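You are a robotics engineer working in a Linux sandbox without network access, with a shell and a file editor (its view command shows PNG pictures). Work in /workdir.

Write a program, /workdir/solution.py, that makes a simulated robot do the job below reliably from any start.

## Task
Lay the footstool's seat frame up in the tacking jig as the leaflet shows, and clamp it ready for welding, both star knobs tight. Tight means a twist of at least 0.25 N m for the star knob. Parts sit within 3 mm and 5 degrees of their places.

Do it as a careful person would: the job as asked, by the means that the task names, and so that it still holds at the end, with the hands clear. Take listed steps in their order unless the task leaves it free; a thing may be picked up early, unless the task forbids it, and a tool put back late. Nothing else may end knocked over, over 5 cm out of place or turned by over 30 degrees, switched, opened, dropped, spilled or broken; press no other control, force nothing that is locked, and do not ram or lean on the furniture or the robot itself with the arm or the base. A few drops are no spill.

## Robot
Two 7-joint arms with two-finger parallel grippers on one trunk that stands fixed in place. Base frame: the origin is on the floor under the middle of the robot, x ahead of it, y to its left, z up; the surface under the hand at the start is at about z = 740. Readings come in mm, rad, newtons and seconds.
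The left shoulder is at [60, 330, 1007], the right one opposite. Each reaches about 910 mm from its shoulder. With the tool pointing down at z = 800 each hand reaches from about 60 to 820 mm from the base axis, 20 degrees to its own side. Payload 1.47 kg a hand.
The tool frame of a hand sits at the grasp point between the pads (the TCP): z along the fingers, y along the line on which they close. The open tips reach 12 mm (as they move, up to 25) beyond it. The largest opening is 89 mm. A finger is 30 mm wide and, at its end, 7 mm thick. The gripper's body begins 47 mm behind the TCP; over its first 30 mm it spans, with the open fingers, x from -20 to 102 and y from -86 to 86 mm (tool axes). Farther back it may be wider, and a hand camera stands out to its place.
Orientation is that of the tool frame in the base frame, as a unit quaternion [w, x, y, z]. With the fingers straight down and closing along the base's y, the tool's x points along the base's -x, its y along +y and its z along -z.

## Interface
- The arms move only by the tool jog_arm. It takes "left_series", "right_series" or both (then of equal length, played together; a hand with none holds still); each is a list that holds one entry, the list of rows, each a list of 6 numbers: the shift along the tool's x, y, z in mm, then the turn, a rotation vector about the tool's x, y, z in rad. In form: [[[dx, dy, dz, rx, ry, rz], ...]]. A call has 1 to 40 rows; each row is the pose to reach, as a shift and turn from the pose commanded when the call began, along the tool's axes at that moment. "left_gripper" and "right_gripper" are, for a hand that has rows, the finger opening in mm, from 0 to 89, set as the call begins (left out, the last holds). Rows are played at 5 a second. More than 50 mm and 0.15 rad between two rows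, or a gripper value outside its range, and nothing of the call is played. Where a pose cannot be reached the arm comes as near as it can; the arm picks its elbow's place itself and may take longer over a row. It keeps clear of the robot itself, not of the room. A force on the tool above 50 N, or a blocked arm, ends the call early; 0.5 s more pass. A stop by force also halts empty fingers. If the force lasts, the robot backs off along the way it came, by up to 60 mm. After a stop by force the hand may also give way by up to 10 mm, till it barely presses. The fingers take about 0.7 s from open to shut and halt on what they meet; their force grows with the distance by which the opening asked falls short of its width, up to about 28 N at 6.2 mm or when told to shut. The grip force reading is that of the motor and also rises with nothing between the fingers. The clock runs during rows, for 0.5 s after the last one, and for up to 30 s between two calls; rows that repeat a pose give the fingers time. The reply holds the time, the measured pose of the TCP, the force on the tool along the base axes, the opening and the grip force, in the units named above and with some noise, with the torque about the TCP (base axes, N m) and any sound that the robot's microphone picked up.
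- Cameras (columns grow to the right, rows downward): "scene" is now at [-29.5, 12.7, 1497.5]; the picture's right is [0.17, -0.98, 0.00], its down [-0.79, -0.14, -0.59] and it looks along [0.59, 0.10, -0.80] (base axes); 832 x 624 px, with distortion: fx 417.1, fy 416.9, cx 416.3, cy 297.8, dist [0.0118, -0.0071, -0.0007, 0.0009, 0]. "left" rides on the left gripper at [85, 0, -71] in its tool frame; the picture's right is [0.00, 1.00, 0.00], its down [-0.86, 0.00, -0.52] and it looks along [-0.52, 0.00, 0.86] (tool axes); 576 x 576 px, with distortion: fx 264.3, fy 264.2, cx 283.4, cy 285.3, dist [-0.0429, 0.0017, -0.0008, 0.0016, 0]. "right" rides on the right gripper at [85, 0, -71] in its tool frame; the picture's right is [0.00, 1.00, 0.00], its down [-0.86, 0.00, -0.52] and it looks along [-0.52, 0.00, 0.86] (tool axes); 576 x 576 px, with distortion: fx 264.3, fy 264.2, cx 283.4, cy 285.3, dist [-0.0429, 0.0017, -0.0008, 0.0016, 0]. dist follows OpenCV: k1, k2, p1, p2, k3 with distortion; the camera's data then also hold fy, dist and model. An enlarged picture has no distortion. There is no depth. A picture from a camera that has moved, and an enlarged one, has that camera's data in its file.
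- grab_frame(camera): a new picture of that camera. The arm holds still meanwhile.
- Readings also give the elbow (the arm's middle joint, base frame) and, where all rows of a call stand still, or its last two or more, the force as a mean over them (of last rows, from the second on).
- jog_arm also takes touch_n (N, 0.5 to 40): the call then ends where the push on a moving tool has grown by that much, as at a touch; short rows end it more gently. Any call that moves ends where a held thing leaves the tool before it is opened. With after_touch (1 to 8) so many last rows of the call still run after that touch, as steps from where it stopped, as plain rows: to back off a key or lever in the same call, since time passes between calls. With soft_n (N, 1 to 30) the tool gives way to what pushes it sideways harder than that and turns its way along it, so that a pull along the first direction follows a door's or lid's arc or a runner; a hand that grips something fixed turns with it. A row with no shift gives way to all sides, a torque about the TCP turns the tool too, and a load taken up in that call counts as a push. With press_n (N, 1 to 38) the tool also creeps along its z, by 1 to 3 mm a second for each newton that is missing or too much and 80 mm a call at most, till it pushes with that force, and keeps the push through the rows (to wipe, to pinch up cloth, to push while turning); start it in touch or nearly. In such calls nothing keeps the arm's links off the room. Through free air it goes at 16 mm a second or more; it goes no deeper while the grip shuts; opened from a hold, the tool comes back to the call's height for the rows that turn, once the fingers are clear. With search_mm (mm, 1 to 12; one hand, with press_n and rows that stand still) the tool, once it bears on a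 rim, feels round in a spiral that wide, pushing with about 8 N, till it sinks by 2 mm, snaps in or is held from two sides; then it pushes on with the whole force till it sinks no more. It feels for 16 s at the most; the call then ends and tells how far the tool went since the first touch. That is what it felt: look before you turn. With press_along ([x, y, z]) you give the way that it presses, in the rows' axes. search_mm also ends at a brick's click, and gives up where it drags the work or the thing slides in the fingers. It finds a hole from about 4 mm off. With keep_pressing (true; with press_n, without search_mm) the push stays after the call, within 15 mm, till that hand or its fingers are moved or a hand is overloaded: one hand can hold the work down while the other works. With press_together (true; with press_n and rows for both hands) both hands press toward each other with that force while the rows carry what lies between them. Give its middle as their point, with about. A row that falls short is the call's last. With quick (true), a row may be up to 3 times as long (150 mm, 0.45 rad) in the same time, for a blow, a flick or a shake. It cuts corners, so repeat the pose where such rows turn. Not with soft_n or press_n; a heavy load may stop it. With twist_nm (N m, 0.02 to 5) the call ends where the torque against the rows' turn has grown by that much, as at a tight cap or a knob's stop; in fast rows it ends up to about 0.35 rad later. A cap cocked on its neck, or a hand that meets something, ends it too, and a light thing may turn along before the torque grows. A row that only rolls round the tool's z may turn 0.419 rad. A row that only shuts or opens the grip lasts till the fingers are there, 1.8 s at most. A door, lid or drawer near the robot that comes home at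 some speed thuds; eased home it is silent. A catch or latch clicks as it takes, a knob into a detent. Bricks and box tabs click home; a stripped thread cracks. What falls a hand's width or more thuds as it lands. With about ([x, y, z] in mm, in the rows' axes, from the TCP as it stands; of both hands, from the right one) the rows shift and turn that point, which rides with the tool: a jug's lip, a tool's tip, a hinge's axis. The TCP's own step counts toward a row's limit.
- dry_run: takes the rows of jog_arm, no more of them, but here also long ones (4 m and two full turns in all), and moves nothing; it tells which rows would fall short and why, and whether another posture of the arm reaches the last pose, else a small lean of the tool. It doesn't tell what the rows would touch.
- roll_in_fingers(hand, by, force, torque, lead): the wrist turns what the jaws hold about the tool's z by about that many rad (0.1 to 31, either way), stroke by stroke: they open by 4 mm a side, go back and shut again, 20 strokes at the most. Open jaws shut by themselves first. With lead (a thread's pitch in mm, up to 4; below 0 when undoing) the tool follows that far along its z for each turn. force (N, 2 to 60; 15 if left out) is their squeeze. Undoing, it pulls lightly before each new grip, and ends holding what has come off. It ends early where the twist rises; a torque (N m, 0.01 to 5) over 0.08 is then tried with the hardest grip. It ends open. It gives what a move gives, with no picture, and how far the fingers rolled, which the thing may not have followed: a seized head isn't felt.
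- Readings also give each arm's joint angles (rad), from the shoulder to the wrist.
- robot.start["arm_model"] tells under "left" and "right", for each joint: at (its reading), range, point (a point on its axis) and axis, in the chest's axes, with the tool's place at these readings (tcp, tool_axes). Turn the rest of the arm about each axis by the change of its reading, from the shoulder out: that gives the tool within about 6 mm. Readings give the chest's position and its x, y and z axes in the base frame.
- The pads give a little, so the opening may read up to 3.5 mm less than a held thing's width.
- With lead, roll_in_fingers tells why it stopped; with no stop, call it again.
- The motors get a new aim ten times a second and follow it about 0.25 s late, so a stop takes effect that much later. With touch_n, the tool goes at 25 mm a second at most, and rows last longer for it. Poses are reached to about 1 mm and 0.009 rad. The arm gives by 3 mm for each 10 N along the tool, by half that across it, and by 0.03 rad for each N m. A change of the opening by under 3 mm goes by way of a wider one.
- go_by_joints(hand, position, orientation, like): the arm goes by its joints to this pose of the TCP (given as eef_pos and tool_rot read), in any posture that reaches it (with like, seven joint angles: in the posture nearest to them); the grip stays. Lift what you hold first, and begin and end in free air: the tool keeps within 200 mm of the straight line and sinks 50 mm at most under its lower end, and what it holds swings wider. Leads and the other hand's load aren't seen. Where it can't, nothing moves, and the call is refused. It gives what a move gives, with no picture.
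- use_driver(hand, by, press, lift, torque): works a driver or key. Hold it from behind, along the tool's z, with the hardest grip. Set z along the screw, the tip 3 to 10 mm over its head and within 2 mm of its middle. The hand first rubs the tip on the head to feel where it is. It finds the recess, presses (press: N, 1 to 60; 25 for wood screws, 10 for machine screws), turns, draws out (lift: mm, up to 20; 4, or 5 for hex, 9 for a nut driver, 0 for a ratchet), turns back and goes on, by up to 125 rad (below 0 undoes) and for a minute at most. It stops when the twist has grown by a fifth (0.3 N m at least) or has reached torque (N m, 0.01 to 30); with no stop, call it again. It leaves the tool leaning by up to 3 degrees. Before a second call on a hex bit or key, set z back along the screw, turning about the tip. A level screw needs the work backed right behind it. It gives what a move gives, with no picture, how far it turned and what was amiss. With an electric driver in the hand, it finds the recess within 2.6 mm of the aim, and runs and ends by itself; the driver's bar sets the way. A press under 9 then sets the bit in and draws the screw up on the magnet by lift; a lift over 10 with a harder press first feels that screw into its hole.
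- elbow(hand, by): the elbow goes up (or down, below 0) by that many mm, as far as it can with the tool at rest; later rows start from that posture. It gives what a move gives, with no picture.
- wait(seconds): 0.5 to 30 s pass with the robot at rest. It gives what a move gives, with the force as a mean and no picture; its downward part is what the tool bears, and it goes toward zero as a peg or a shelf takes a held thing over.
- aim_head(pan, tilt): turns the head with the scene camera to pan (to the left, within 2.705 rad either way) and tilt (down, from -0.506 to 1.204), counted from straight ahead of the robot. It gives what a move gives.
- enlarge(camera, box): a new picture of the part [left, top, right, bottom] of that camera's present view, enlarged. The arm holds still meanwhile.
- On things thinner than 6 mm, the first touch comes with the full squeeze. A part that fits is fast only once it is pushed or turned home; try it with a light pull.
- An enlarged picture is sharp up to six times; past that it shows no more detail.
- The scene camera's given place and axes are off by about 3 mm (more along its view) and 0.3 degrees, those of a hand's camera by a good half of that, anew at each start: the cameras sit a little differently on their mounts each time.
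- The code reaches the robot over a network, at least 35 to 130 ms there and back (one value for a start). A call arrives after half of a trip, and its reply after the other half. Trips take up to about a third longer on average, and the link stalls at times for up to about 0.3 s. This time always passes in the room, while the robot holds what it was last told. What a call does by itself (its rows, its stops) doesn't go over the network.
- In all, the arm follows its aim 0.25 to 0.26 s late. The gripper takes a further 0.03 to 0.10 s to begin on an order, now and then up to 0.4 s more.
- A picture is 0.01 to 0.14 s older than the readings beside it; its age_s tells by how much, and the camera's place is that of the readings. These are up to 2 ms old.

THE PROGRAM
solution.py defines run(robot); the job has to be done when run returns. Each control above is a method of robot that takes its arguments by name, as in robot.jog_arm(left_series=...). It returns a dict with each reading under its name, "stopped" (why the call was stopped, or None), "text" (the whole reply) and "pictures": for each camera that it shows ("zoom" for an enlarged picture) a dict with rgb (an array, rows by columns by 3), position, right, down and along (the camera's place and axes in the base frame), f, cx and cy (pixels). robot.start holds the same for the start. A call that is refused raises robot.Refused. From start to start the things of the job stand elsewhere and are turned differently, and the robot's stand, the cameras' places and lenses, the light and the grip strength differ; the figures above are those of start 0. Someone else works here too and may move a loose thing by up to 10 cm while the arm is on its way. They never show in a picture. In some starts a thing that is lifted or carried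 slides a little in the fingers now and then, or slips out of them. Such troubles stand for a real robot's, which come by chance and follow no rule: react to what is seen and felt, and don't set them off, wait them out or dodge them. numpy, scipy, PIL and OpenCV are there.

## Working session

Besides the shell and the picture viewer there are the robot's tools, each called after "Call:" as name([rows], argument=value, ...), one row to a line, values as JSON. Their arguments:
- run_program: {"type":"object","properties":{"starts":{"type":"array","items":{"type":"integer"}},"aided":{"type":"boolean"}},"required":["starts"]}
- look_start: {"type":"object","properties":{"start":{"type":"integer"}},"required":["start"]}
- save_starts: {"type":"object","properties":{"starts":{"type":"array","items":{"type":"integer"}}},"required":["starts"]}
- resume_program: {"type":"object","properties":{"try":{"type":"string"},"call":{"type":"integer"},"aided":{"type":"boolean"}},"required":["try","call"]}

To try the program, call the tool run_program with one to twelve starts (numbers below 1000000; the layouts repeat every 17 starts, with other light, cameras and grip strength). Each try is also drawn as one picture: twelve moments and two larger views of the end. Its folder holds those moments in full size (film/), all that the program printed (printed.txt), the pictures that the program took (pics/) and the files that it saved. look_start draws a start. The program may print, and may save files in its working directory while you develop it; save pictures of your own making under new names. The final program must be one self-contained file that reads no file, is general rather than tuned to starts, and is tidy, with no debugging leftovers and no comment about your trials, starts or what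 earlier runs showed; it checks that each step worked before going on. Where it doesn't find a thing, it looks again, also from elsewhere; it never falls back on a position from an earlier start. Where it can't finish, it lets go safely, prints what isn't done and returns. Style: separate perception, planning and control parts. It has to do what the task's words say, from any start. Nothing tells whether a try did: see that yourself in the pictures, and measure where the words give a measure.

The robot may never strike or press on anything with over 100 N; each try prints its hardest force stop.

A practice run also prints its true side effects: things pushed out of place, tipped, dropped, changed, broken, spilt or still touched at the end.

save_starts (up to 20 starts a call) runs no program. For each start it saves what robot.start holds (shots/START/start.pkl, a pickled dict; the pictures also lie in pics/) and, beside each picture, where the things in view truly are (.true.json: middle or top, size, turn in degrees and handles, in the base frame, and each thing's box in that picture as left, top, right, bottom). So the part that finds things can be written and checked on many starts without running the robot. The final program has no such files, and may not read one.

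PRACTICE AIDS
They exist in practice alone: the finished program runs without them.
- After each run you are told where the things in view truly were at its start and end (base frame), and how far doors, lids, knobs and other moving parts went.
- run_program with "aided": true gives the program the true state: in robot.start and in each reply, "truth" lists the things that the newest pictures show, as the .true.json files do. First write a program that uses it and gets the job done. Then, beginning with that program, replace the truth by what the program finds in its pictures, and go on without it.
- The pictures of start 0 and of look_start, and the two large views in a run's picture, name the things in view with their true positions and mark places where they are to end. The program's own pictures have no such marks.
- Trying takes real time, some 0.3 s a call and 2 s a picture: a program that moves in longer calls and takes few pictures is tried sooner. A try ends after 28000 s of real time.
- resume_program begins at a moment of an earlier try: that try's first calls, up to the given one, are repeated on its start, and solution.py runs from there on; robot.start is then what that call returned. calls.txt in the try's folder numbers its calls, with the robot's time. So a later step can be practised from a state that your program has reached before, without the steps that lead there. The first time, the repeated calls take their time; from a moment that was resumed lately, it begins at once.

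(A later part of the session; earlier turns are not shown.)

Call:
run_program(starts=[42,48,52,54,55,57,59,60,61,63,64,65])

```text
start 42: the program ran to its end; ended at 1771 s after 713 calls; force stops 0; side effects: none; picture: runs/020_start42/film.png
truly, at the start (base frame, mm): blue stop pin middle [642.0, 542.0, 747.0], turned 172.0 degrees; blue stop pin middle [671.0, 556.0, 762.0], turned 2.0 degrees; blue stop pin middle [780.0, 283.0, 762.0], turned 16.0 degrees; blue stop pin middle [589.0, 420.0, 772.0], turned 132.0 degrees; long tube middle [605.0, 295.0, 760.0], turned 0.0 degrees; short tube middle [521.0, 348.0, 760.0], turned 0.0 degrees; red clamp bar middle [742.0, 460.0, 756.0], turned -150.0 degrees; long tube middle [605.0, -115.0, 760.0], turned 0.0 degrees; short tube middle [476.0, 140.0, 760.0], turned 72.0 degrees; red clamp bar middle [868.0, -251.0, 746.0], turned 90.0 degrees; thin tube middle [521.0, -168.0, 757.0], turned 0.0 degrees; thin tube middle [689.0, -168.0, 757.0], turned 0.0 degrees; thin tube middle [412.0, 153.0, 747.0], turned -91.0 degrees; round leg socket middle [628.0, -337.0, 771.0], turned 58.0 degrees; round leg socket middle [464.0, -364.0, 761.0], turned 6.0 degrees; round leg socket middle [699.0, -218.0, 771.0], turned -88.0 degrees
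truly, at the end (base frame, mm): blue stop pin middle [738.0, 200.0, 780.0], turned 48.0 degrees; blue stop pin middle [542.0, -19.0, 780.0], turned 61.0 degrees; blue stop pin middle [738.0, -20.0, 780.0], turned 61.0 degrees; blue stop pin middle [542.0, 201.0, 780.0], turned -25.0 degrees; long tube middle [721.0, 91.0, 776.0], turned -90.0 degrees; short tube middle [641.0, 220.0, 776.0], turned 0.0 degrees; red clamp bar middle [640.0, 169.0, 792.0], turned -180.0 degrees; long tube middle [559.0, 90.0, 776.0], turned 90.0 degrees; short tube middle [640.0, -39.0, 776.0], turned 0.0 degrees; red clamp bar middle [640.0, 12.0, 792.0], turned 0.0 degrees; thin tube middle [640.0, 136.0, 773.0], turned -180.0 degrees; thin tube middle [641.0, 45.0, 773.0], turned 0.0 degrees; thin tube middle [641.0, 91.0, 773.0], turned 0.0 degrees; round leg socket middle [583.0, 196.0, 787.0], turned -3.0 degrees; round leg socket middle [696.0, -16.0, 787.0], turned -99.0 degrees; round leg socket middle [584.0, -16.0, 787.0], turned -58.0 degrees
Looking again, as the left arm was stopped: stopped in row 6 (left hand): the held thing left the tool; the commanded pose is now the measured one.
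Looking again, as a short tube does not seem to sit in its place.
Looking again, as the fingers missed a short tube.
The frame is laid up and clamped.

start 48: the program ran to its end; ended at 1534 s after 598 calls; force stops 0; side effects: none; picture: runs/020_start48/film.png
truly, at the start (base frame, mm): blue stop pin middle [404.0, 141.0, 772.0], turned 108.0 degrees; blue stop pin middle [415.0, 437.0, 762.0], turned 37.0 degrees; blue stop pin middle [748.0, 175.0, 747.0], turned -91.0 degrees; blue stop pin middle [356.0, 337.0, 747.0], turned 90.0 degrees; long tube middle [555.0, 195.0, 760.0], turned 0.0 degrees; short tube middle [471.0, 248.0, 760.0], turned 0.0 degrees; red clamp bar middle [615.0, 305.0, 756.0], turned 0.0 degrees; long tube middle [555.0, -215.0, 760.0], turned 0.0 degrees; short tube middle [639.0, 248.0, 760.0], turned 0.0 degrees; red clamp bar middle [615.0, -325.0, 756.0], turned 0.0 degrees; thin tube middle [471.0, -268.0, 757.0], turned 0.0 degrees; thin tube middle [754.0, -331.0, 747.0], turned -106.0 degrees; thin tube middle [427.0, -80.0, 757.0], turned -90.0 degrees; round leg socket middle [684.0, -456.0, 761.0], turned -137.0 degrees; round leg socket middle [537.0, -422.0, 771.0], turned 170.0 degrees; round leg socket middle [617.0, -279.0, 771.0], turned -133.0 degrees
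truly, at the end (base frame, mm): blue stop pin middle [688.0, -120.0, 780.0], turned -132.0 degrees; blue stop pin middle [493.0, 100.0, 780.0], turned 171.0 degrees; blue stop pin middle [688.0, 100.0, 780.0], turned -4.0 degrees; blue stop pin middle [492.0, -120.0, 780.0], turned -146.0 degrees; long tube middle [510.0, -10.0, 776.0], turned -90.0 degrees; short tube middle [590.0, 120.0, 776.0], turned 0.0 degrees; red clamp bar middle [590.0, 68.0, 792.0], turned 0.0 degrees; long tube middle [671.0, -10.0, 776.0], turned 90.0 degrees; short tube middle [590.0, -140.0, 776.0], turned -180.0 degrees; red clamp bar middle [590.0, -88.0, 792.0], turned 0.0 degrees; thin tube middle [590.0, -55.0, 773.0], turned 0.0 degrees; thin tube middle [590.0, -10.0, 773.0], turned -180.0 degrees; thin tube middle [591.0, 35.0, 773.0], turned 0.0 degrees; round leg socket middle [647.0, -117.0, 787.0], turned -17.0 degrees; round leg socket middle [533.0, -117.0, 787.0], turned -114.0 degrees; round leg socket middle [534.0, 97.0, 787.0], turned 2.0 degrees
Looking again, as the left arm was stopped: stopped in row 7 (left hand): the held thing left the tool; the commanded pose is now the measured one.
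Looking again, as the left arm was stopped: stopped in row 1 (left hand): the held thing left the tool; the commanded pose is now the measured one.
The frame is laid up and clamped.

start 52: the program ran to its end; ended at 1437 s after 587 calls; force stops 0; side effects: none; picture: runs/020_start52/film.png
truly, at the start (base frame, mm): blue stop pin middle [403.0, 507.0, 772.0], turned -107.0 degrees; blue stop pin middle [357.0, 302.0, 747.0], turned 90.0 degrees; blue stop pin middle [542.0, 405.0, 772.0], turned -141.0 degrees; blue stop pin middle [369.0, 526.0, 762.0], turned -74.0 degrees; long tube middle [555.0, 295.0, 760.0], turned 0.0 degrees; short tube middle [398.0, 197.0, 760.0], turned 65.0 degrees; red clamp bar middle [610.0, 543.0, 746.0], turned 1.0 degrees; long tube middle [555.0, -115.0, 760.0], turned 0.0 degrees; short tube middle [688.0, 382.0, 760.0], turned -149.0 degrees; red clamp bar middle [615.0, -225.0, 756.0], turned 0.0 degrees; thin tube middle [368.0, -214.0, 747.0], turned 94.0 degrees; thin tube middle [715.0, -163.0, 757.0], turned 175.0 degrees; thin tube middle [427.0, 20.0, 757.0], turned -90.0 degrees; round leg socket middle [369.0, 58.0, 761.0], turned -82.0 degrees; round leg socket middle [698.0, -337.0, 771.0], turned 37.0 degrees; round leg socket middle [701.0, -269.0, 771.0], turned 3.0 degrees
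truly, at the end (base frame, mm): blue stop pin middle [688.0, -20.0, 780.0], turned -32.0 degrees; blue stop pin middle [492.0, 200.0, 780.0], turned -11.0 degrees; blue stop pin middle [492.0, -19.0, 780.0], turned 173.0 degrees; blue stop pin middle [688.0, 200.0, 780.0], turned 34.0 degrees; long tube middle [509.0, 91.0, 776.0], turned -90.0 degrees; short tube middle [591.0, -40.0, 776.0], turned 0.0 degrees; red clamp bar middle [591.0, 168.0, 792.0], turned 0.0 degrees; long tube middle [671.0, 90.0, 776.0], turned 90.0 degrees; short tube middle [591.0, 220.0, 776.0], turned 180.0 degrees; red clamp bar middle [589.0, 12.0, 792.0], turned 0.0 degrees; thin tube middle [590.0, 45.0, 773.0], turned -180.0 degrees; thin tube middle [590.0, 90.0, 773.0], turned 180.0 degrees; thin tube middle [591.0, 135.0, 773.0], turned 0.0 degrees; round leg socket middle [646.0, 197.0, 787.0], turned -46.0 degrees; round leg socket middle [646.0, -17.0, 787.0], turned 172.0 degrees; round leg socket middle [534.0, 197.0, 787.0], turned 123.0 degrees
Looking again, as the left arm was stopped: stopped in row 1 (left hand): the held thing left the tool; the commanded pose is now the measured one.
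Looking again, as the right arm was stopped: stopped in row 6 (right hand): the held thing left the tool; the commanded pose is now the measured one.
The frame is laid up and clamped.

start 54: the program ran to its end; ended at 1466 s after 638 calls; force stops 0; side effects: sj knob1 on the floor; picture: runs/020_start54/film.png
truly, at the start (base frame, mm): blue stop pin middle [371.0, 266.0, 762.0], turned 149.0 degrees; blue stop pin middle [411.0, 270.0, 772.0], turned 126.0 degrees; blue stop pin middle [393.0, 74.0, 772.0], turned -163.0 degrees; blue stop pin middle [360.0, 111.0, 747.0], turned 88.0 degrees; long tube middle [566.0, 149.0, 760.0], turned 0.0 degrees; short tube middle [471.0, 198.0, 760.0], turned 0.0 degrees; red clamp bar middle [659.0, 295.0, 756.0], turned -163.0 degrees; long tube middle [555.0, -265.0, 760.0], turned 0.0 degrees; short tube middle [732.0, 205.0, 759.0], turned 7.0 degrees; red clamp bar middle [615.0, -375.0, 756.0], turned 0.0 degrees; thin tube middle [471.0, -318.0, 757.0], turned 0.0 degrees; thin tube middle [639.0, -318.0, 757.0], turned 0.0 degrees; thin tube middle [408.0, -99.0, 757.0], turned -49.0 degrees; round leg socket middle [421.0, -423.0, 771.0], turned -121.0 degrees; round leg socket middle [371.0, -194.0, 761.0], turned 93.0 degrees; round leg socket middle [473.0, -455.0, 771.0], turned 176.0 degrees
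truly, at the end (base frame, mm): blue stop pin middle [492.0, -170.0, 780.0], turned -106.0 degrees; blue stop pin middle [688.0, -170.0, 780.0], turned -36.0 degrees; blue stop pin middle [492.0, 50.0, 780.0], turned -119.0 degrees; blue stop pin middle [688.0, 50.0, 780.0], turned -3.0 degrees; long tube middle [509.0, -59.0, 776.0], turned -90.0 degrees; short tube middle [591.0, -190.0, 776.0], turned 0.0 degrees; red clamp bar middle [590.0, 19.0, 792.0], turned 180.0 degrees; long tube middle [671.0, -60.0, 776.0], turned 90.0 degrees; short tube middle [589.0, 71.0, 776.0], turned 0.0 degrees; red clamp bar middle [590.0, -137.0, 792.0], turned 0.0 degrees; thin tube middle [590.0, -15.0, 773.0], turned 180.0 degrees; thin tube middle [590.0, -60.0, 773.0], turned 0.0 degrees; thin tube middle [591.0, -104.0, 773.0], turned -180.0 degrees; round leg socket middle [534.0, 47.0, 787.0], turned -136.0 degrees; round leg socket middle [647.0, 46.0, 787.0], turned 153.0 degrees; round leg socket middle [646.0, -167.0, 787.0], turned -64.0 degrees
Looking again, as the right arm was stopped: stopped in row 6 (right hand): the held thing left the tool; the commanded pose is now the measured one.
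Looking again, as the right arm was stopped: stopped in row 6 (right hand): the held thing left the tool; the commanded pose is now the measured one.
Looking again, as no star knob can be brought to its place.
Looking again, as no star knob can be brought to its place.
Looking again, as no star knob can be brought to its place.
Looking again, as no star knob can be brought to its place.
Looking again, as no star knob can be brought to its place.
Stopped, as no star knob can be brought to its place.
Not done: star knobs.

start 55: the program ran to its end; ended at 1425 s after 553 calls; force stops 0; side effects: none; picture: runs/020_start55/film.png
truly, at the start (base frame, mm): blue stop pin middle [232.0, 139.0, 762.0], turned -42.0 degrees; blue stop pin middle [269.0, 409.0, 772.0], turned -166.0 degrees; blue stop pin middle [214.0, 216.0, 762.0], turned -145.0 degrees; blue stop pin middle [208.0, 423.0, 762.0], turned -100.0 degrees; long tube middle [405.0, 195.0, 760.0], turned 0.0 degrees; short tube middle [321.0, 248.0, 760.0], turned 0.0 degrees; red clamp bar middle [443.0, 433.0, 746.0], turned -2.0 degrees; long tube middle [552.0, -370.0, 760.0], turned 3.0 degrees; short tube middle [532.0, 343.0, 760.0], turned -34.0 degrees; red clamp bar middle [465.0, -325.0, 756.0], turned 0.0 degrees; thin tube middle [223.0, -387.0, 747.0], turned 96.0 degrees; thin tube middle [489.0, -268.0, 757.0], turned 0.0 degrees; thin tube middle [277.0, -80.0, 757.0], turned -90.0 degrees; round leg socket middle [432.0, -435.0, 771.0], turned 113.0 degrees; round leg socket middle [241.0, -91.0, 771.0], turned -159.0 degrees; round leg socket middle [324.0, -394.0, 771.0], turned 43.0 degrees
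truly, at the end (base frame, mm): blue stop pin middle [342.0, 100.0, 780.0], turned 123.0 degrees; blue stop pin middle [538.0, -120.0, 780.0], turned 44.0 degrees; blue stop pin middle [537.0, 100.0, 780.0], turned 109.0 degrees; blue stop pin middle [342.0, -120.0, 780.0], turned 170.0 degrees; long tube middle [359.0, -10.0, 776.0], turned 90.0 degrees; short tube middle [440.0, 120.0, 776.0], turned 0.0 degrees; red clamp bar middle [441.0, 68.0, 792.0], turned 0.0 degrees; long tube middle [520.0, -10.0, 776.0], turned 90.0 degrees; short tube middle [439.0, -140.0, 776.0], turned 0.0 degrees; red clamp bar middle [440.0, -87.0, 792.0], turned 0.0 degrees; thin tube middle [440.0, -10.0, 773.0], turned 0.0 degrees; thin tube middle [441.0, -55.0, 773.0], turned 0.0 degrees; thin tube middle [439.0, 35.0, 773.0], turned -180.0 degrees; round leg socket middle [497.0, -116.0, 787.0], turned 53.0 degrees; round leg socket middle [496.0, 97.0, 787.0], turned 80.0 degrees; round leg socket middle [382.0, 97.0, 787.0], turned 58.0 degrees
Looking again, as a star knob is not where it was.
The frame is laid up and clamped.

start 57: the program ran to its end; ended at 1227 s after 471 calls; force stops 0; side effects: none; picture: runs/020_start57/film.png
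truly, at the start (base frame, mm): blue stop pin middle [534.0, 349.0, 772.0], turned 79.0 degrees; blue stop pin middle [477.0, 446.0, 747.0], turned 174.0 degrees; blue stop pin middle [593.0, 249.0, 772.0], turned -140.0 degrees; blue stop pin middle [416.0, 295.0, 772.0], turned -178.0 degrees; long tube middle [555.0, 195.0, 760.0], turned 0.0 degrees; short tube middle [471.0, 248.0, 760.0], turned 0.0 degrees; red clamp bar middle [615.0, 305.0, 756.0], turned 0.0 degrees; long tube middle [555.0, -215.0, 760.0], turned 0.0 degrees; short tube middle [558.0, 437.0, 750.0], turned 5.0 degrees; red clamp bar middle [760.0, -329.0, 753.0], turned -12.0 degrees; thin tube middle [471.0, -268.0, 757.0], turned 0.0 degrees; thin tube middle [639.0, -268.0, 757.0], turned 0.0 degrees; thin tube middle [427.0, -80.0, 757.0], turned -90.0 degrees; round leg socket middle [363.0, -125.0, 761.0], turned -8.0 degrees; round leg socket middle [613.0, -309.0, 771.0], turned 59.0 degrees; round leg socket middle [474.0, -353.0, 771.0], turned 112.0 degrees
truly, at the end (base frame, mm): blue stop pin middle [492.0, 100.0, 780.0], turned 139.0 degrees; blue stop pin middle [688.0, -120.0, 780.0], turned -165.0 degrees; blue stop pin middle [492.0, -120.0, 780.0], turned -95.0 degrees; blue stop pin middle [688.0, 101.0, 780.0], turned -43.0 degrees; long tube middle [510.0, -10.0, 776.0], turned -90.0 degrees; short tube middle [591.0, -139.0, 776.0], turned -180.0 degrees; red clamp bar middle [590.0, 68.0, 792.0], turned 0.0 degrees; long tube middle [670.0, -9.0, 776.0], turned 90.0 degrees; short tube middle [589.0, 120.0, 776.0], turned 0.0 degrees; red clamp bar middle [591.0, -88.0, 792.0], turned 0.0 degrees; thin tube middle [590.0, -55.0, 773.0], turned 0.0 degrees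; thin tube middle [590.0, -10.0, 773.0], turned 0.0 degrees; thin tube middle [590.0, 35.0, 773.0], turned 0.0 degrees; round leg socket middle [646.0, 97.0, 787.0], turned 51.0 degrees; round leg socket middle [534.0, 96.0, 787.0], turned 120.0 degrees; round leg socket middle [533.0, -116.0, 787.0], turned 96.0 degrees
The frame is laid up and clamped.

start 59: the program ran to its end; ended at 1384 s after 676 calls; force stops 0; side effects: none; picture: runs/020_start59/film.png
truly, at the start (base frame, mm): blue stop pin middle [642.0, 542.0, 747.0], turned 172.0 degrees; blue stop pin middle [671.0, 556.0, 762.0], turned 2.0 degrees; blue stop pin middle [780.0, 283.0, 762.0], turned 16.0 degrees; blue stop pin middle [589.0, 420.0, 772.0], turned 132.0 degrees; long tube middle [605.0, 295.0, 760.0], turned 0.0 degrees; short tube middle [521.0, 348.0, 760.0], turned 0.0 degrees; red clamp bar middle [742.0, 460.0, 756.0], turned -150.0 degrees; long tube middle [605.0, -115.0, 760.0], turned 0.0 degrees; short tube middle [476.0, 140.0, 760.0], turned 72.0 degrees; red clamp bar middle [868.0, -251.0, 746.0], turned 90.0 degrees; thin tube middle [521.0, -168.0, 757.0], turned 0.0 degrees; thin tube middle [689.0, -168.0, 757.0], turned 0.0 degrees; thin tube middle [412.0, 153.0, 747.0], turned -91.0 degrees; round leg socket middle [628.0, -337.0, 771.0], turned 58.0 degrees; round leg socket middle [464.0, -364.0, 761.0], turned 6.0 degrees; round leg socket middle [699.0, -218.0, 771.0], turned -88.0 degrees
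truly, at the end (base frame, mm): blue stop pin middle [738.0, -19.0, 780.0], turned -175.0 degrees; blue stop pin middle [542.0, -19.0, 780.0], turned 31.0 degrees; blue stop pin middle [738.0, 200.0, 780.0], turned -47.0 degrees; blue stop pin middle [542.0, 201.0, 780.0], turned 88.0 degrees; long tube middle [721.0, 90.0, 776.0], turned 90.0 degrees; short tube middle [640.0, 220.0, 776.0], turned 0.0 degrees; red clamp bar middle [742.0, 460.0, 756.0], turned -150.0 degrees; long tube middle [559.0, 90.0, 776.0], turned 90.0 degrees; short tube middle [639.0, -39.0, 776.0], turned 0.0 degrees; red clamp bar middle [868.0, -251.0, 746.0], turned 90.0 degrees; thin tube middle [640.0, 135.0, 773.0], turned -180.0 degrees; thin tube middle [641.0, 91.0, 773.0], turned 0.0 degrees; thin tube middle [639.0, 46.0, 773.0], turned 0.0 degrees; round leg socket middle [583.0, -16.0, 787.0], turned 57.0 degrees; round leg socket middle [696.0, -16.0, 787.0], turned -103.0 degrees; round leg socket middle [583.0, 196.0, 787.0], turned -18.0 degrees
Looking again, as the left arm was stopped: stopped in row 8 (left hand): the held thing left the tool; the commanded pose is now the measured one.
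Looking again, as the left arm was stopped: stopped in row 11 (left hand): the held thing left the tool; the commanded pose is now the measured one.
Looking again, as a short tube does not seem to sit in its place.
Looking again, as the left arm was stopped: stopped in row 1 (left hand): the held thing left the tool; the commanded pose is now the measured one.
Looking again, as the right arm was stopped: stopped in row 14 (right hand): the held thing left the tool; the commanded pose is now the measured one.
Looking again, as no leg socket can be brought to its place.
Looking again, as no leg socket can be brought to its place.
Stopped, as no leg socket can be brought to its place.
Not done: leg sockets, clamp bars, star knobs.

start 60: the program ran to its end; ended at 1306 s after 527 calls; force stops 0; side effects: none; picture: runs/020_start60/film.png
truly, at the start (base frame, mm): blue stop pin middle [778.0, 306.0, 772.0], turned 83.0 degrees; blue stop pin middle [516.0, 14.0, 772.0], turned 141.0 degrees; blue stop pin middle [578.0, 311.0, 772.0], turned -70.0 degrees; blue stop pin middle [732.0, 271.0, 772.0], turned -90.0 degrees; long tube middle [655.0, 95.0, 760.0], turned 0.0 degrees; short tube middle [498.0, 245.0, 760.0], turned 97.0 degrees; red clamp bar middle [715.0, 205.0, 756.0], turned 0.0 degrees; long tube middle [655.0, -315.0, 760.0], turned 0.0 degrees; short tube middle [739.0, 148.0, 760.0], turned 0.0 degrees; red clamp bar middle [715.0, -425.0, 756.0], turned 0.0 degrees; thin tube middle [524.0, -557.0, 747.0], turned 4.0 degrees; thin tube middle [739.0, -368.0, 757.0], turned 0.0 degrees; thin tube middle [469.0, -242.0, 747.0], turned -84.0 degrees; round leg socket middle [516.0, -424.0, 771.0], turned 58.0 degrees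; round leg socket middle [701.0, -553.0, 761.0], turned -178.0 degrees; round leg socket middle [845.0, -455.0, 761.0], turned 166.0 degrees
truly, at the end (base frame, mm): blue stop pin middle [592.0, -220.0, 780.0], turned -10.0 degrees; blue stop pin middle [788.0, -219.0, 780.0], turned 156.0 degrees; blue stop pin middle [592.0, 1.0, 780.0], turned -84.0 degrees; blue stop pin middle [788.0, 0.0, 780.0], turned 149.0 degrees; long tube middle [770.0, -110.0, 776.0], turned 90.0 degrees; short tube middle [690.0, -240.0, 776.0], turned 0.0 degrees; red clamp bar middle [690.0, -31.0, 792.0], turned 0.0 degrees; long tube middle [609.0, -109.0, 776.0], turned -90.0 degrees; short tube middle [689.0, 20.0, 776.0], turned 0.0 degrees; red clamp bar middle [691.0, -187.0, 792.0], turned 0.0 degrees; thin tube middle [690.0, -65.0, 773.0], turned 180.0 degrees; thin tube middle [690.0, -155.0, 773.0], turned 0.0 degrees; thin tube middle [690.0, -109.0, 773.0], turned 0.0 degrees; round leg socket middle [634.0, -216.0, 787.0], turned 28.0 degrees; round leg socket middle [747.0, -4.0, 787.0], turned -57.0 degrees; round leg socket middle [747.0, -216.0, 787.0], turned 151.0 degrees
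The frame is laid up and clamped.

start 61: the program ran to its end; ended at 1310 s after 527 calls; force stops 0; side effects: none; picture: runs/020_start61/film.png
truly, at the start (base frame, mm): blue stop pin middle [487.0, 441.0, 762.0], turned -180.0 degrees; blue stop pin middle [707.0, 353.0, 772.0], turned 96.0 degrees; blue stop pin middle [469.0, 293.0, 762.0], turned 134.0 degrees; blue stop pin middle [578.0, 327.0, 772.0], turned -112.0 degrees; long tube middle [655.0, 195.0, 760.0], turned 0.0 degrees; short tube middle [517.0, 90.0, 760.0], turned -70.0 degrees; red clamp bar middle [715.0, 305.0, 756.0], turned 0.0 degrees; long tube middle [655.0, -215.0, 760.0], turned 0.0 degrees; short tube middle [667.0, 242.0, 760.0], turned 176.0 degrees; red clamp bar middle [715.0, -325.0, 756.0], turned 0.0 degrees; thin tube middle [526.0, -347.0, 757.0], turned -177.0 degrees; thin tube middle [739.0, -268.0, 757.0], turned 0.0 degrees; thin tube middle [503.0, -93.0, 757.0], turned 112.0 degrees; round leg socket middle [778.0, -398.0, 771.0], turned -35.0 degrees; round leg socket middle [463.0, -390.0, 761.0], turned -41.0 degrees; round leg socket middle [539.0, -458.0, 761.0], turned -165.0 degrees
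truly, at the end (base frame, mm): blue stop pin middle [592.0, 100.0, 780.0], turned 76.0 degrees; blue stop pin middle [592.0, -120.0, 780.0], turned -71.0 degrees; blue stop pin middle [788.0, -120.0, 780.0], turned 74.0 degrees; blue stop pin middle [788.0, 100.0, 780.0], turned 144.0 degrees; long tube middle [770.0, -10.0, 776.0], turned 90.0 degrees; short tube middle [688.0, -140.0, 776.0], turned 0.0 degrees; red clamp bar middle [691.0, 68.0, 792.0], turned 0.0 degrees; long tube middle [609.0, -9.0, 776.0], turned 90.0 degrees; short tube middle [690.0, 121.0, 776.0], turned -180.0 degrees; red clamp bar middle [690.0, -88.0, 792.0], turned 0.0 degrees; thin tube middle [690.0, 35.0, 773.0], turned 0.0 degrees; thin tube middle [690.0, -9.0, 773.0], turned 0.0 degrees; thin tube middle [690.0, -55.0, 773.0], turned 0.0 degrees; round leg socket middle [746.0, 97.0, 787.0], turned 55.0 degrees; round leg socket middle [633.0, 96.0, 787.0], turned -85.0 degrees; round leg socket middle [633.0, -117.0, 787.0], turned -135.0 degrees
Looking again, as the fingers touched something on the way to a long tube.
The frame is laid up and clamped.

start 63: the program ran to its end; ended at 1239 s after 467 calls; force stops 0; side effects: none; picture: runs/020_start63/film.png
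truly, at the start (base frame, mm): blue stop pin middle [604.0, 389.0, 762.0], turned 2.0 degrees; blue stop pin middle [504.0, 357.0, 772.0], turned -57.0 degrees; blue stop pin middle [460.0, 235.0, 762.0], turned -153.0 degrees; blue stop pin middle [467.0, 166.0, 762.0], turned -136.0 degrees; long tube middle [655.0, 145.0, 760.0], turned 0.0 degrees; short tube middle [571.0, 198.0, 760.0], turned 0.0 degrees; red clamp bar middle [636.0, 280.0, 756.0], turned -10.0 degrees; long tube middle [655.0, -265.0, 760.0], turned 0.0 degrees; short tube middle [739.0, 198.0, 760.0], turned 0.0 degrees; red clamp bar middle [715.0, -375.0, 756.0], turned 0.0 degrees; thin tube middle [571.0, -318.0, 757.0], turned 0.0 degrees; thin tube middle [756.0, -325.0, 757.0], turned -171.0 degrees; thin tube middle [531.0, -160.0, 757.0], turned -94.0 degrees; round leg socket middle [713.0, -485.0, 771.0], turned 137.0 degrees; round leg socket middle [618.0, -518.0, 752.0], turned -180.0 degrees; round leg socket middle [583.0, -381.0, 771.0], turned 107.0 degrees
truly, at the end (base frame, mm): blue stop pin middle [788.0, 50.0, 780.0], turned -116.0 degrees; blue stop pin middle [592.0, 51.0, 780.0], turned 17.0 degrees; blue stop pin middle [788.0, -169.0, 780.0], turned -108.0 degrees; blue stop pin middle [592.0, -170.0, 780.0], turned -121.0 degrees; long tube middle [770.0, -60.0, 776.0], turned 90.0 degrees; short tube middle [689.0, -190.0, 776.0], turned 0.0 degrees; red clamp bar middle [690.0, 18.0, 792.0], turned 0.0 degrees; long tube middle [609.0, -60.0, 776.0], turned 90.0 degrees; short tube middle [689.0, 70.0, 776.0], turned 0.0 degrees; red clamp bar middle [691.0, -138.0, 792.0], turned 0.0 degrees; thin tube middle [690.0, -59.0, 773.0], turned 0.0 degrees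; thin tube middle [688.0, -14.0, 773.0], turned -180.0 degrees; thin tube middle [690.0, -105.0, 773.0], turned 0.0 degrees; round leg socket middle [633.0, -166.0, 787.0], turned -133.0 degrees; round leg socket middle [746.0, -167.0, 787.0], turned 30.0 degrees; round leg socket middle [634.0, 47.0, 787.0], turned 137.0 degrees
The frame is laid up and clamped.

start 64: the program ran to its end; ended at 1636 s after 628 calls; force stops 0; side effects: none; picture: runs/020_start64/film.png
truly, at the start (base frame, mm): blue stop pin middle [460.0, 173.0, 762.0], turned -91.0 degrees; blue stop pin middle [456.0, 88.0, 747.0], turned 90.0 degrees; blue stop pin middle [526.0, 88.0, 772.0], turned -140.0 degrees; blue stop pin middle [648.0, 361.0, 772.0], turned 37.0 degrees; long tube middle [691.0, 146.0, 760.0], turned 1.0 degrees; short tube middle [571.0, 198.0, 760.0], turned 0.0 degrees; red clamp bar middle [715.0, 255.0, 756.0], turned 0.0 degrees; long tube middle [655.0, -265.0, 760.0], turned 0.0 degrees; short tube middle [739.0, 198.0, 760.0], turned 0.0 degrees; red clamp bar middle [915.0, -396.0, 746.0], turned 71.0 degrees; thin tube middle [571.0, -318.0, 757.0], turned 0.0 degrees; thin tube middle [718.0, -500.0, 747.0], turned 178.0 degrees; thin tube middle [525.0, -173.0, 757.0], turned 111.0 degrees; round leg socket middle [540.0, -448.0, 771.0], turned 108.0 degrees; round leg socket middle [470.0, -344.0, 761.0], turned -179.0 degrees; round leg socket middle [738.0, -358.0, 771.0], turned 44.0 degrees
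truly, at the end (base frame, mm): blue stop pin middle [788.0, -170.0, 780.0], turned -121.0 degrees; blue stop pin middle [592.0, -170.0, 780.0], turned 129.0 degrees; blue stop pin middle [788.0, 51.0, 780.0], turned -155.0 degrees; blue stop pin middle [592.0, 50.0, 780.0], turned 53.0 degrees; long tube middle [770.0, -59.0, 776.0], turned 90.0 degrees; short tube middle [690.0, -190.0, 776.0], turned 0.0 degrees; red clamp bar middle [690.0, 19.0, 792.0], turned 0.0 degrees; long tube middle [609.0, -60.0, 776.0], turned 90.0 degrees; short tube middle [690.0, 70.0, 776.0], turned 0.0 degrees; red clamp bar middle [691.0, -137.0, 792.0], turned 0.0 degrees; thin tube middle [690.0, -60.0, 773.0], turned 0.0 degrees; thin tube middle [691.0, -104.0, 773.0], turned -180.0 degrees; thin tube middle [689.0, -14.0, 773.0], turned -180.0 degrees; round leg socket middle [634.0, 47.0, 787.0], turned -133.0 degrees; round leg socket middle [746.0, -166.0, 787.0], turned 121.0 degrees; round leg socket middle [747.0, 47.0, 787.0], turned 148.0 degrees
The frame is laid up and clamped.

start 65: the program ran to its end; ended at 871 s after 397 calls; force stops 0; side effects: none; picture: runs/020_start65/film.png
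truly, at the start (base frame, mm): blue stop pin middle [404.0, 141.0, 772.0], turned 108.0 degrees; blue stop pin middle [415.0, 437.0, 762.0], turned 37.0 degrees; blue stop pin middle [748.0, 175.0, 747.0], turned -91.0 degrees; blue stop pin middle [356.0, 337.0, 747.0], turned 90.0 degrees; long tube middle [555.0, 195.0, 760.0], turned 0.0 degrees; short tube middle [471.0, 248.0, 760.0], turned 0.0 degrees; red clamp bar middle [615.0, 305.0, 756.0], turned 0.0 degrees; long tube middle [555.0, -215.0, 760.0], turned 0.0 degrees; short tube middle [639.0, 248.0, 760.0], turned 0.0 degrees; red clamp bar middle [615.0, -325.0, 756.0], turned 0.0 degrees; thin tube middle [471.0, -268.0, 757.0], turned 0.0 degrees; thin tube middle [754.0, -331.0, 747.0], turned -106.0 degrees; thin tube middle [427.0, -80.0, 757.0], turned -90.0 degrees; round leg socket middle [684.0, -456.0, 761.0], turned -137.0 degrees; round leg socket middle [537.0, -422.0, 771.0], turned 170.0 degrees; round leg socket middle [617.0, -279.0, 771.0], turned -133.0 degrees
truly, at the end (base frame, mm): blue stop pin middle [493.0, 99.0, 780.0], turned 108.0 degrees; blue stop pin middle [688.0, 101.0, 780.0], turned 171.0 degrees; blue stop pin middle [789.0, 110.0, 747.0], turned -3.0 degrees; blue stop pin middle [492.0, -120.0, 780.0], turned -94.0 degrees; long tube middle [555.0, 195.0, 760.0], turned 0.0 degrees; short tube middle [471.0, 248.0, 760.0], turned 0.0 degrees; red clamp bar middle [615.0, 305.0, 756.0], turned 0.0 degrees; long tube middle [555.0, -215.0, 760.0], turned 0.0 degrees; short tube middle [639.0, 248.0, 760.0], turned 0.0 degrees; red clamp bar middle [615.0, -325.0, 756.0], turned 0.0 degrees; thin tube middle [471.0, -268.0, 757.0], turned 0.0 degrees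; thin tube middle [754.0, -331.0, 747.0], turned -106.0 degrees; thin tube middle [427.0, -80.0, 757.0], turned -90.0 degrees; round leg socket middle [684.0, -456.0, 761.0], turned -137.0 degrees; round leg socket middle [537.0, -422.0, 771.0], turned 171.0 degrees; round leg socket middle [617.0, -279.0, 771.0], turned -133.0 degrees
Looking again, as the fingers missed a stop pin.
Looking again, as a stop pin does not seem to sit in its place.
Looking again, as the right arm was stopped: stopped in row 6 (right hand): the held thing left the tool; the commanded pose is now the measured one.
Looking again, as a stop pin does not seem to sit in its place.
Looking again, as no stop pin can be brought to its place.
Looking again, as no stop pin can be brought to its place.
Looking again, as no stop pin can be brought to its place.
Stopped, as no stop pin can be brought to its place.
Not done: stop pins, long tubes, short tubes, thin tubes, leg sockets, clamp bars, star knobs.
```

```bash
cd /workdir/runs
cat > ../dev/tr.sh <<'EOF'
#!/bin/bash
# tr.sh run_dir : log lines from the MOVE before each trouble to the stock after it
awk '/MOVE|SLIDE/{buf=""} {buf=buf $0 "\n"} /TROUBLE/{printf "%s",buf; buf=""; next} /STOCK|   new/{if(seen||1){if(NR>3)print; buf=""}}' /workdir/runs/$1/log.txt | sed 's/; cmd is now the measured one//; s/deg \[/d[/; s/stopped in row//' | cut -c1-165
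EOF
bash ../dev/tr.sh 020_start54; echo; bash ../dev/tr.sh 020_start65
```

```text
[257 482] MOVE thin tube upright [471.0, -317.0, 758.0] > 2 right c1.8 lean 10/10 open 25.0
[259 486]   loose m0.96 d [0.1, -0.0, 0.0] d[-0.0, 0.0, -0.1]
[263 493]   grip 14.9 27.6 F [-0.1, 0.1, -0.1]
[264 495]   stop:  6 (right hand): the held thing left the tool [485.3, -317.8, 842.7] F [0.3, 0.2, -0.3] w 0.0
[264 495] TROUBLE the right arm was stopped:  6 (right hand): the held thing left the tool; the commande [24.4, 0.0]
[292 555] STOCK 19 placed 9 jig [590.03, -59.69, 765.98] real 797
[471 1057] MOVE star knob lying [753.0, -512.0, 758.0] > None right c5.3 lean 10/10 open 48.0
[474 1084]   loose m0.80 d [-1.1, 0.4, -0.0] d[-0.0, 0.0, -0.5]
[479 1091]   grip 38.5 28.4 F [0.1, -0.4, 0.0]
[480 1093]   stop:  6 (right hand): the held thing left the tool [757.2, -511.4, 836.8] F [-0.7, -0.1, 0.2] w 0.0
[480 1093]   key heard thud, thud
[480 1093] TROUBLE the right arm was stopped:  6 (right hand): the held thing left the tool; the commande [56.9, 0.0]
[508 1156] STOCK 19 placed 18 jig [590.03, -59.69, 765.98] real 1719
[508 1156]    new star knob [990.0, -542.4, 755.3] yaw -79.0 z axis [-0.09, 0.99, -0.12] m 0.5 None
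[508 1156] TROUBLE no star knob can be brought to its place [89.0, 88.7]
[534 1219] STOCK 18 placed 18 jig [590.03, -59.69, 765.98] real 1790
[534 1219] TROUBLE no star knob can be brought to its place [89.0, 88.7]
[560 1282] STOCK 18 placed 18 jig [590.03, -59.69, 765.98] real 1860
[560 1282] TROUBLE no star knob can be brought to its place [89.0, 88.7]
[586 1344] STOCK 19 placed 18 jig [590.03, -59.69, 765.98] real 1933
[586 1344]    new star knob [989.9, -542.5, 755.9] yaw -74.0 z axis [-0.04, 0.99, -0.11] m 0.57 None
[586 1344] TROUBLE no star knob can be brought to its place [89.0, 88.7]
[612 1405] STOCK 18 placed 18 jig [590.03, -59.69, 765.98] real 2012
[612 1405] TROUBLE no star knob can be brought to its place [89.0, 88.7]
[638 1466] STOCK 18 placed 18 jig [590.03, -59.69, 765.98] real 2078
[638 1466] TROUBLE no star knob can be brought to its place [89.0, 88.7]

[75 157] MOVE stop pin lying [749.0, 175.0, 747.0] > None left c7.9 lean 25/25 open 24.0
[78 170]   loose m0.99 d [-0.2, -0.5, 0.0] d[-0.0, -0.0, -0.2]
[82 176]   grip 0.1 22.5 F [0.8, 0.3, 0.0]
[82 176] TROUBLE the fingers missed a stop pin [0.1, 89.0]
[111 241] STOCK 19 placed 0 jig [589.95, -9.99, 766.01] real 358
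[111 241]    new stop pin [788.3, 110.2, 747.0] yaw -158.0 z axis [-0.06, -1.0, 0.0] m 0.92 None
[150 313] MOVE stop pin lying [420.0, 30.0, 757.0] > 0 right c2.5 lean 65/25 open 24.0
[155 340]   loose m0.95 d [1.1, -0.2, -0.0] d[0.0, 0.0, -0.3]
[158 345]   grip 13.5 27.7 F [0.6, 0.2, -0.6]
[163 358]   hand m0.83 d [0.2, 0.0, 0.0] d[-0.0, -0.0, -0.0]
[169 367]   feel True err [2.3, 1.5, 8.7] 4N
[170 369]   feel True err [-0.3, -0.3, 8.6] 9N
[171 386]   SEARCH [477.9, -106.8, 796.7] [-0.1, -2.7, -1.9] 
[172 388]   feel False err [1.4, -2.1, 0.5] 3N
[176 391]   seat m-0.72 d [1.6, 0.2, 0.1] d[0.0, -0.0, -0.0]
[176 391] TROUBLE a stop pin does not seem to sit in its place [18.7, 18.7]
[204 453] STOCK 19 placed 2 jig [589.95, -9.99, 766.01] real 622
[204 453]    new stop pin [503.5, -133.2, 773.1] yaw 137.0 z axis [0.8, -0.6, -0.0] m 0.92 None
[204 453] MOVE stop pin lying [504.0, -133.0, 773.0] > None right c4.1 lean 15/15 open 24.0
[206 468]   loose m0.90 d [0.4, -0.4, -0.0] d[-0.0, 0.0, 0.4]
[209 473]   grip 13.4 27.7 F [-0.5, -0.3, -0.3]
[210 475]   stop:  6 (right hand): the held thing left the tool [497.6, -125.8, 856.9] F [-1.2, 0.7, -0.2] w 0.0
[210 475] TROUBLE the right arm was stopped:  6 (right hand): the held thing left the tool; the commande [88.8, 0.0]
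[238 536] STOCK 19 placed 2 jig [589.95, -9.99, 766.01] real 711
[238 536]    new stop pin [509.0, -133.6, 773.0] yaw -163.0 z axis [-0.8, 0.6, 0.0] m 0.83 None
[238 536] MOVE stop pin lying [509.0, -134.0, 773.0] > 2 right c3.1 lean 45/45 open 24.0
[241 551]   loose m0.85 d [-1.9, 1.3, -0.0] d[0.0, 0.0, 1.2]
[246 558]   grip 14.0 27.7 F [-0.2, 0.2, 0.9]
[250 566]   hand m0.80 d [0.0, -0.0, 0.0] d[0.0, -0.1, 0.0]
[256 576]   feel True err [1.6, -1.3, 4.0] 4N
[257 577]   feel False err [-0.5, 0.7, 3.7] 9N
[258 584]   SEARCH [685.1, -151.5, 801.0] [2.7, -8.5, -1.1] 
[259 585]   feel False err [-0.3, 0.1, 2.4] 9N
[260 587]   feel False err [0.6, 0.3, 1.7] 3N
[264 590]   seat m-0.56 d [1.2, 0.6, 0.0] d[0.0, -0.0, -0.0]
[264 590] TROUBLE a stop pin does not seem to sit in its place [88.8, 18.7]
[293 651] STOCK 19 placed 2 jig [589.95, -9.99, 766.01] real 843
[293 651]    new stop pin [691.0, -102.4, 773.0] yaw 84.0 z axis [-0.18, -0.98, -0.0] m 0.92 None
[293 651] MOVE stop pin lying [691.0, -102.0, 773.0] > 0 right c3.1 lean 50/40 open 24.0
[296 663]   loose m0.89 d [0.3, 0.3, -0.0] d[-0.0, 0.0, 0.7]
[301 670]   grip 13.8 27.4 F [0.4, 0.1, 0.7]
[305 678]   hand m0.72 d [0.3, -0.1, 0.3] d[0.0, 0.0, -0.0]
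[311 687]   feel True err [-0.5, -0.8, 8.8] 4N
[312 689]   feel False err [-0.2, 0.9, 1.1] 9N
[316 692]   seat m1.00 d [-0.2, -1.0, -0.3] d[0.0, 0.0, -0.0]
[316 692] TROUBLE no stop pin can be brought to its place [88.8, 18.6]
[345 762] STOCK 19 placed 3 jig [589.95, -9.99, 766.01] real 973
[345 762] TROUBLE no stop pin can be brought to its place [88.8, 88.8]
[371 817] STOCK 19 placed 3 jig [589.95, -9.99, 766.01] real 1037
[371 817] TROUBLE no stop pin can be brought to its place [88.8, 88.8]
[397 870] STOCK 19 placed 3 jig [589.95, -9.99, 766.01] real 1096
[397 870] TROUBLE no stop pin can be brought to its place [88.8, 88.8]
```

```bash
cd /workdir/runs; bash ../dev/tr.sh 020_start59; echo; bash ../dev/tr.sh 020_start42
```

```text
[81 165] MOVE stop pin lying [641.0, 543.0, 747.0] > None left c6.6 lean 15/15 open 19.0
[83 175]   loose m0.89 d [0.1, -0.3, -0.0] d[-0.0, 0.0, 0.2]
[87 181]   grip 13.9 28.5 F [-0.3, 0.2, -0.7]
[89 185]   stop:  8 (left hand): the held thing left the tool [603.8, 474.4, 868.4] F [-0.3, -0.8, 0.8] w 0.0
[89 185] TROUBLE the left arm was stopped:  8 (left hand): the held thing left the tool; the commanded  [0.0, 88.6]
[116 246] STOCK 19 placed 0 jig [639.95, 90.29, 765.7] real 384
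[116 246]    new star knob [486.5, 29.6, 767.6] yaw 10.0 z axis [0.0, 1.0, 0.0] m 0.87 None
[116 246]    new stop pin [636.3, 532.2, 752.7] yaw -103.0 z axis [0.04, 0.95, -0.3] m 0.84 None
[232 474] MOVE long tube upright [605.0, 295.0, 760.0] > 1 left c1.5 lean 0/3 open 30.0
[236 489]   loose m1.00 d [0.5, -0.0, -0.0] d[-0.0, -0.0, -0.0]
[241 497]   grip 19.9 27.6 F [0.5, -0.2, -0.5]
[243 501]   stop:  11 (left hand): the held thing left the tool [658.8, 190.2, 871.5] F [-1.1, -0.9, -0.8] w 0.2
[243 501] TROUBLE the left arm was stopped:  11 (left hand): the held thing left the tool; the commanded [0.2, 24.5]
[271 564] STOCK 19 placed 4 jig [639.95, 90.29, 765.7] real 774
[271 564]    new long tube [645.2, 291.1, 759.9] yaw 175.0 z axis [0.0, -0.0, 1.0] m 0.97 None
[271 564]    new stop pin [727.4, 215.6, 773.0] yaw -29.0 z axis [-0.85, 0.53, -0.0] m 0.94 None
[353 711] MOVE short tube upright [521.0, 348.0, 760.0] > 1 left c0.7 lean 0/0 open 30.0
[356 724]   loose m0.96 d [0.0, -0.0, -0.0] d[-0.0, -0.0, 0.1]
[359 729]   grip 20.1 27.5 F [0.3, 0.5, -0.1]
[364 734]   hand m0.89 d [-0.0, 0.1, 0.2] d[0.0, -0.2, 0.0]
[368 741]   feel True err [-0.5, 0.1, 19.8] 4N
[370 743]   feel True err [0.4, 0.2, 20.9] 4N
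[372 745]   feel True err [1.0, 0.2, 20.3] 4N
[373 748]   feel True err [-0.8, -0.8, 10.5] 9N
[374 753]   SEARCH [639.8, 219.7, 792.5] [-1.4, 0.0, -8.9] it sank and bears again, or is held from two sides; the commanded pose
[375 754]   feel True err [1.2, -0.4, -0.1] 3N
[379 757]   seat m0.72 d [-3.6, -0.5, -1.0] d[-0.4, 0.1, -0.0]
[379 757] TROUBLE a short tube does not seem to sit in its place [24.5, 24.3]
[407 820] STOCK 19 placed 8 jig [639.95, 90.29, 765.7] real 1130
[492 973] MOVE leg socket upright [419.0, -25.0, 761.0] > 3 left c0.3 lean 0/0 open 35.0
[495 986]   loose m0.50 d [0.5, -0.5, -0.0] d[0.0, 0.0, 0.0]
[500 994]   grip 24.3 27.9 F [0.0, 0.2, 0.0]
[502 997]   stop:  1 (left hand): the held thing left the tool [420.4, -27.2, 850.0] F [0.2, -0.3, 2.1] w 0.3
[502 997]   key heard thud, thud
[502 997] TROUBLE the left arm was stopped:  1 (left hand): the held thing left the tool; the commanded  [0.3, 28.5]
[529 1055] STOCK 18 placed 12 jig [639.95, 90.29, 765.7] real 1462
[529 1055] MOVE leg socket upright [699.0, -218.0, 771.0] > 1 right c0.8 lean 20/20 open 35.0
[531 1064]   loose m0.45 d [0.2, -0.7, 0.0] d[-0.0, -0.0, -0.0]
[533 1064]   loose m1.00 d [0.3, -0.5, -0.0] d[0.0, -0.0, -0.0]
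[536 1070]   grip 24.4 28.0 F [-0.1, 1.1, 0.8]
[538 1075]   stop:  14 (right hand): the held thing left the tool [634.1, 10.0, 885.4] F [-0.2, 1.2, -0.8] w 0.0
[538 1075]   key heard thud
[538 1075] TROUBLE the right arm was stopped:  14 (right hand): the held thing left the tool; the command [88.6, 0.0]
[565 1136] STOCK 18 placed 12 jig [639.95, 90.29, 765.7] real 1552
[565 1136]    new leg socket [627.4, -91.2, 762.5] yaw -85.0 z axis [1.0, 0.08, 0.0] m 0.89 None
[603 1220] MOVE leg socket lying [475.0, -56.0, 762.0] > 1 left c3.6 lean 65/25 open 35.0
[607 1238]   loose m0.99 d [0.6, 0.7, -0.0] d[0.0, -0.0, -0.6]
[610 1244]   grip 24.8 27.6 F [0.2, 0.0, 0.7]
[614 1251]   hand m0.93 d [-0.1, -0.1, -0.3] d[0.0, -0.0, -0.0]
[620 1262]   feel False err [0.2, -0.7, 1.0] 4N
[624 1265]   seat m0.73 d [0.2, -0.7, -0.2] d[0.3, 0.3, 0.0]
[624 1265] TROUBLE no leg socket can be brought to its place [28.8, 46.3]
[651 1328] STOCK 19 placed 14 jig [639.95, 90.29, 765.7] real 1790
[651 1328]    new leg socket [835.9, 39.1, 761.0] yaw 0.0 z axis [0.0, -0.0, 1.0] m 0.47 None
[651 1328] TROUBLE no leg socket can be brought to its place [88.6, 88.5]
[676 1384] STOCK 18 placed 14 jig [639.95, 90.29, 765.7] real 1854
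[676 1384] TROUBLE no leg socket can be brought to its place [88.6, 88.5]

[75 165] MOVE stop pin upright [589.0, 420.0, 772.0] > 0 left c0.2 lean 0/0 open 24.0
[77 170]   loose m1.00 d [0.0, -0.1, -0.0] d[0.0, 0.0, 0.0]
[82 178]   grip 14.1 28.3 F [-0.1, 0.8, 0.0]
[83 180]   stop:  6 (left hand): the held thing left the tool [588.7, 419.6, 855.4] F [0.2, 0.8, 0.7] w 0.0
[83 180] TROUBLE the left arm was stopped:  6 (left hand): the held thing left the tool; the commanded  [0.0, 88.8]
[110 238] STOCK 19 placed 0 jig [640.0, 90.26, 765.93] real 357
[110 238]    new star knob [596.5, 545.9, 757.6] yaw 118.0 z axis [-0.03, 1.0, 0.0] m 0.91 None
[110 238]    new stop pin [581.7, 438.6, 757.0] yaw -79.0 z axis [-0.08, 1.0, -0.0] m 0.91 None
[249 513] MOVE short tube upright [476.0, 140.0, 760.0] > 0 right c0.2 lean 0/0 open 30.0
[254 532]   loose m0.97 d [-0.2, -0.3, -0.0] d[0.0, -0.0, 0.0]
[256 536]   grip 20.0 28.1 F [0.0, -0.4, -1.5]
[261 542]   hand m0.81 d [-0.1, 0.0, 0.1] d[0.0, -0.2, 0.1]
[265 548]   feel True err [0.6, 0.2, 20.7] 4N
[269 553]   feel True err [-0.4, 1.0, 21.3] 4N
[271 555]   feel True err [1.2, -0.2, 20.6] 4N
[272 558]   feel True err [-0.4, 0.6, 10.8] 9N
[273 564]   SEARCH [640.0, -40.1, 798.4] [-1.4, -0.4, -10.4] it sank and bears again, or is held from two sides; the commanded pose
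[274 565]   feel True err [0.6, 0.5, 2.4] 3N
[278 568]   seat m0.66 d [-3.0, 0.4, -1.0] d[0.3, 0.1, 0.1]
[278 568] TROUBLE a short tube does not seem to sit in its place [24.3, 24.4]
[306 630] STOCK 19 placed 7 jig [640.0, 90.26, 765.93] real 837
[306 630] MOVE short tube upright [521.0, 348.0, 760.0] > 1 left c0.7 lean 0/0 open 30.0
[308 637]   loose m0.98 d [-0.4, 0.2, -0.0] d[0.0, -0.0, -0.0]
[313 645]   grip 0.0 22.3 F [0.2, -0.5, -0.4]
[313 645] TROUBLE the fingers missed a short tube [0.0, 88.6]
[341 708] STOCK 19 placed 7 jig [640.0, 90.26, 765.93] real 915
[341 708]    new short tube [543.5, 298.0, 759.9] yaw 3.0 z axis [0.0, -0.0, 1.0] m 0.99 None
[550 1121] STOCK 19 placed 16 jig [640.0, 90.26, 765.93] real 1492
[550 1121]    new clamp bar [850.2, -249.2, 746.0] yaw 66.0 z axis [0.0, 0.0, 1.0] m 1.0 None
[586 1205] STOCK 19 placed 16 jig [640.0, 90.26, 765.93] real 1578
[586 1205]    new clamp bar [843.8, -245.6, 746.0] yaw 52.0 z axis [-0.0, -0.0, 1.0] m 0.99 None
[713 1771] STOCK 19 placed 19 jig [640.0, 90.26, 765.93] real 2368
```

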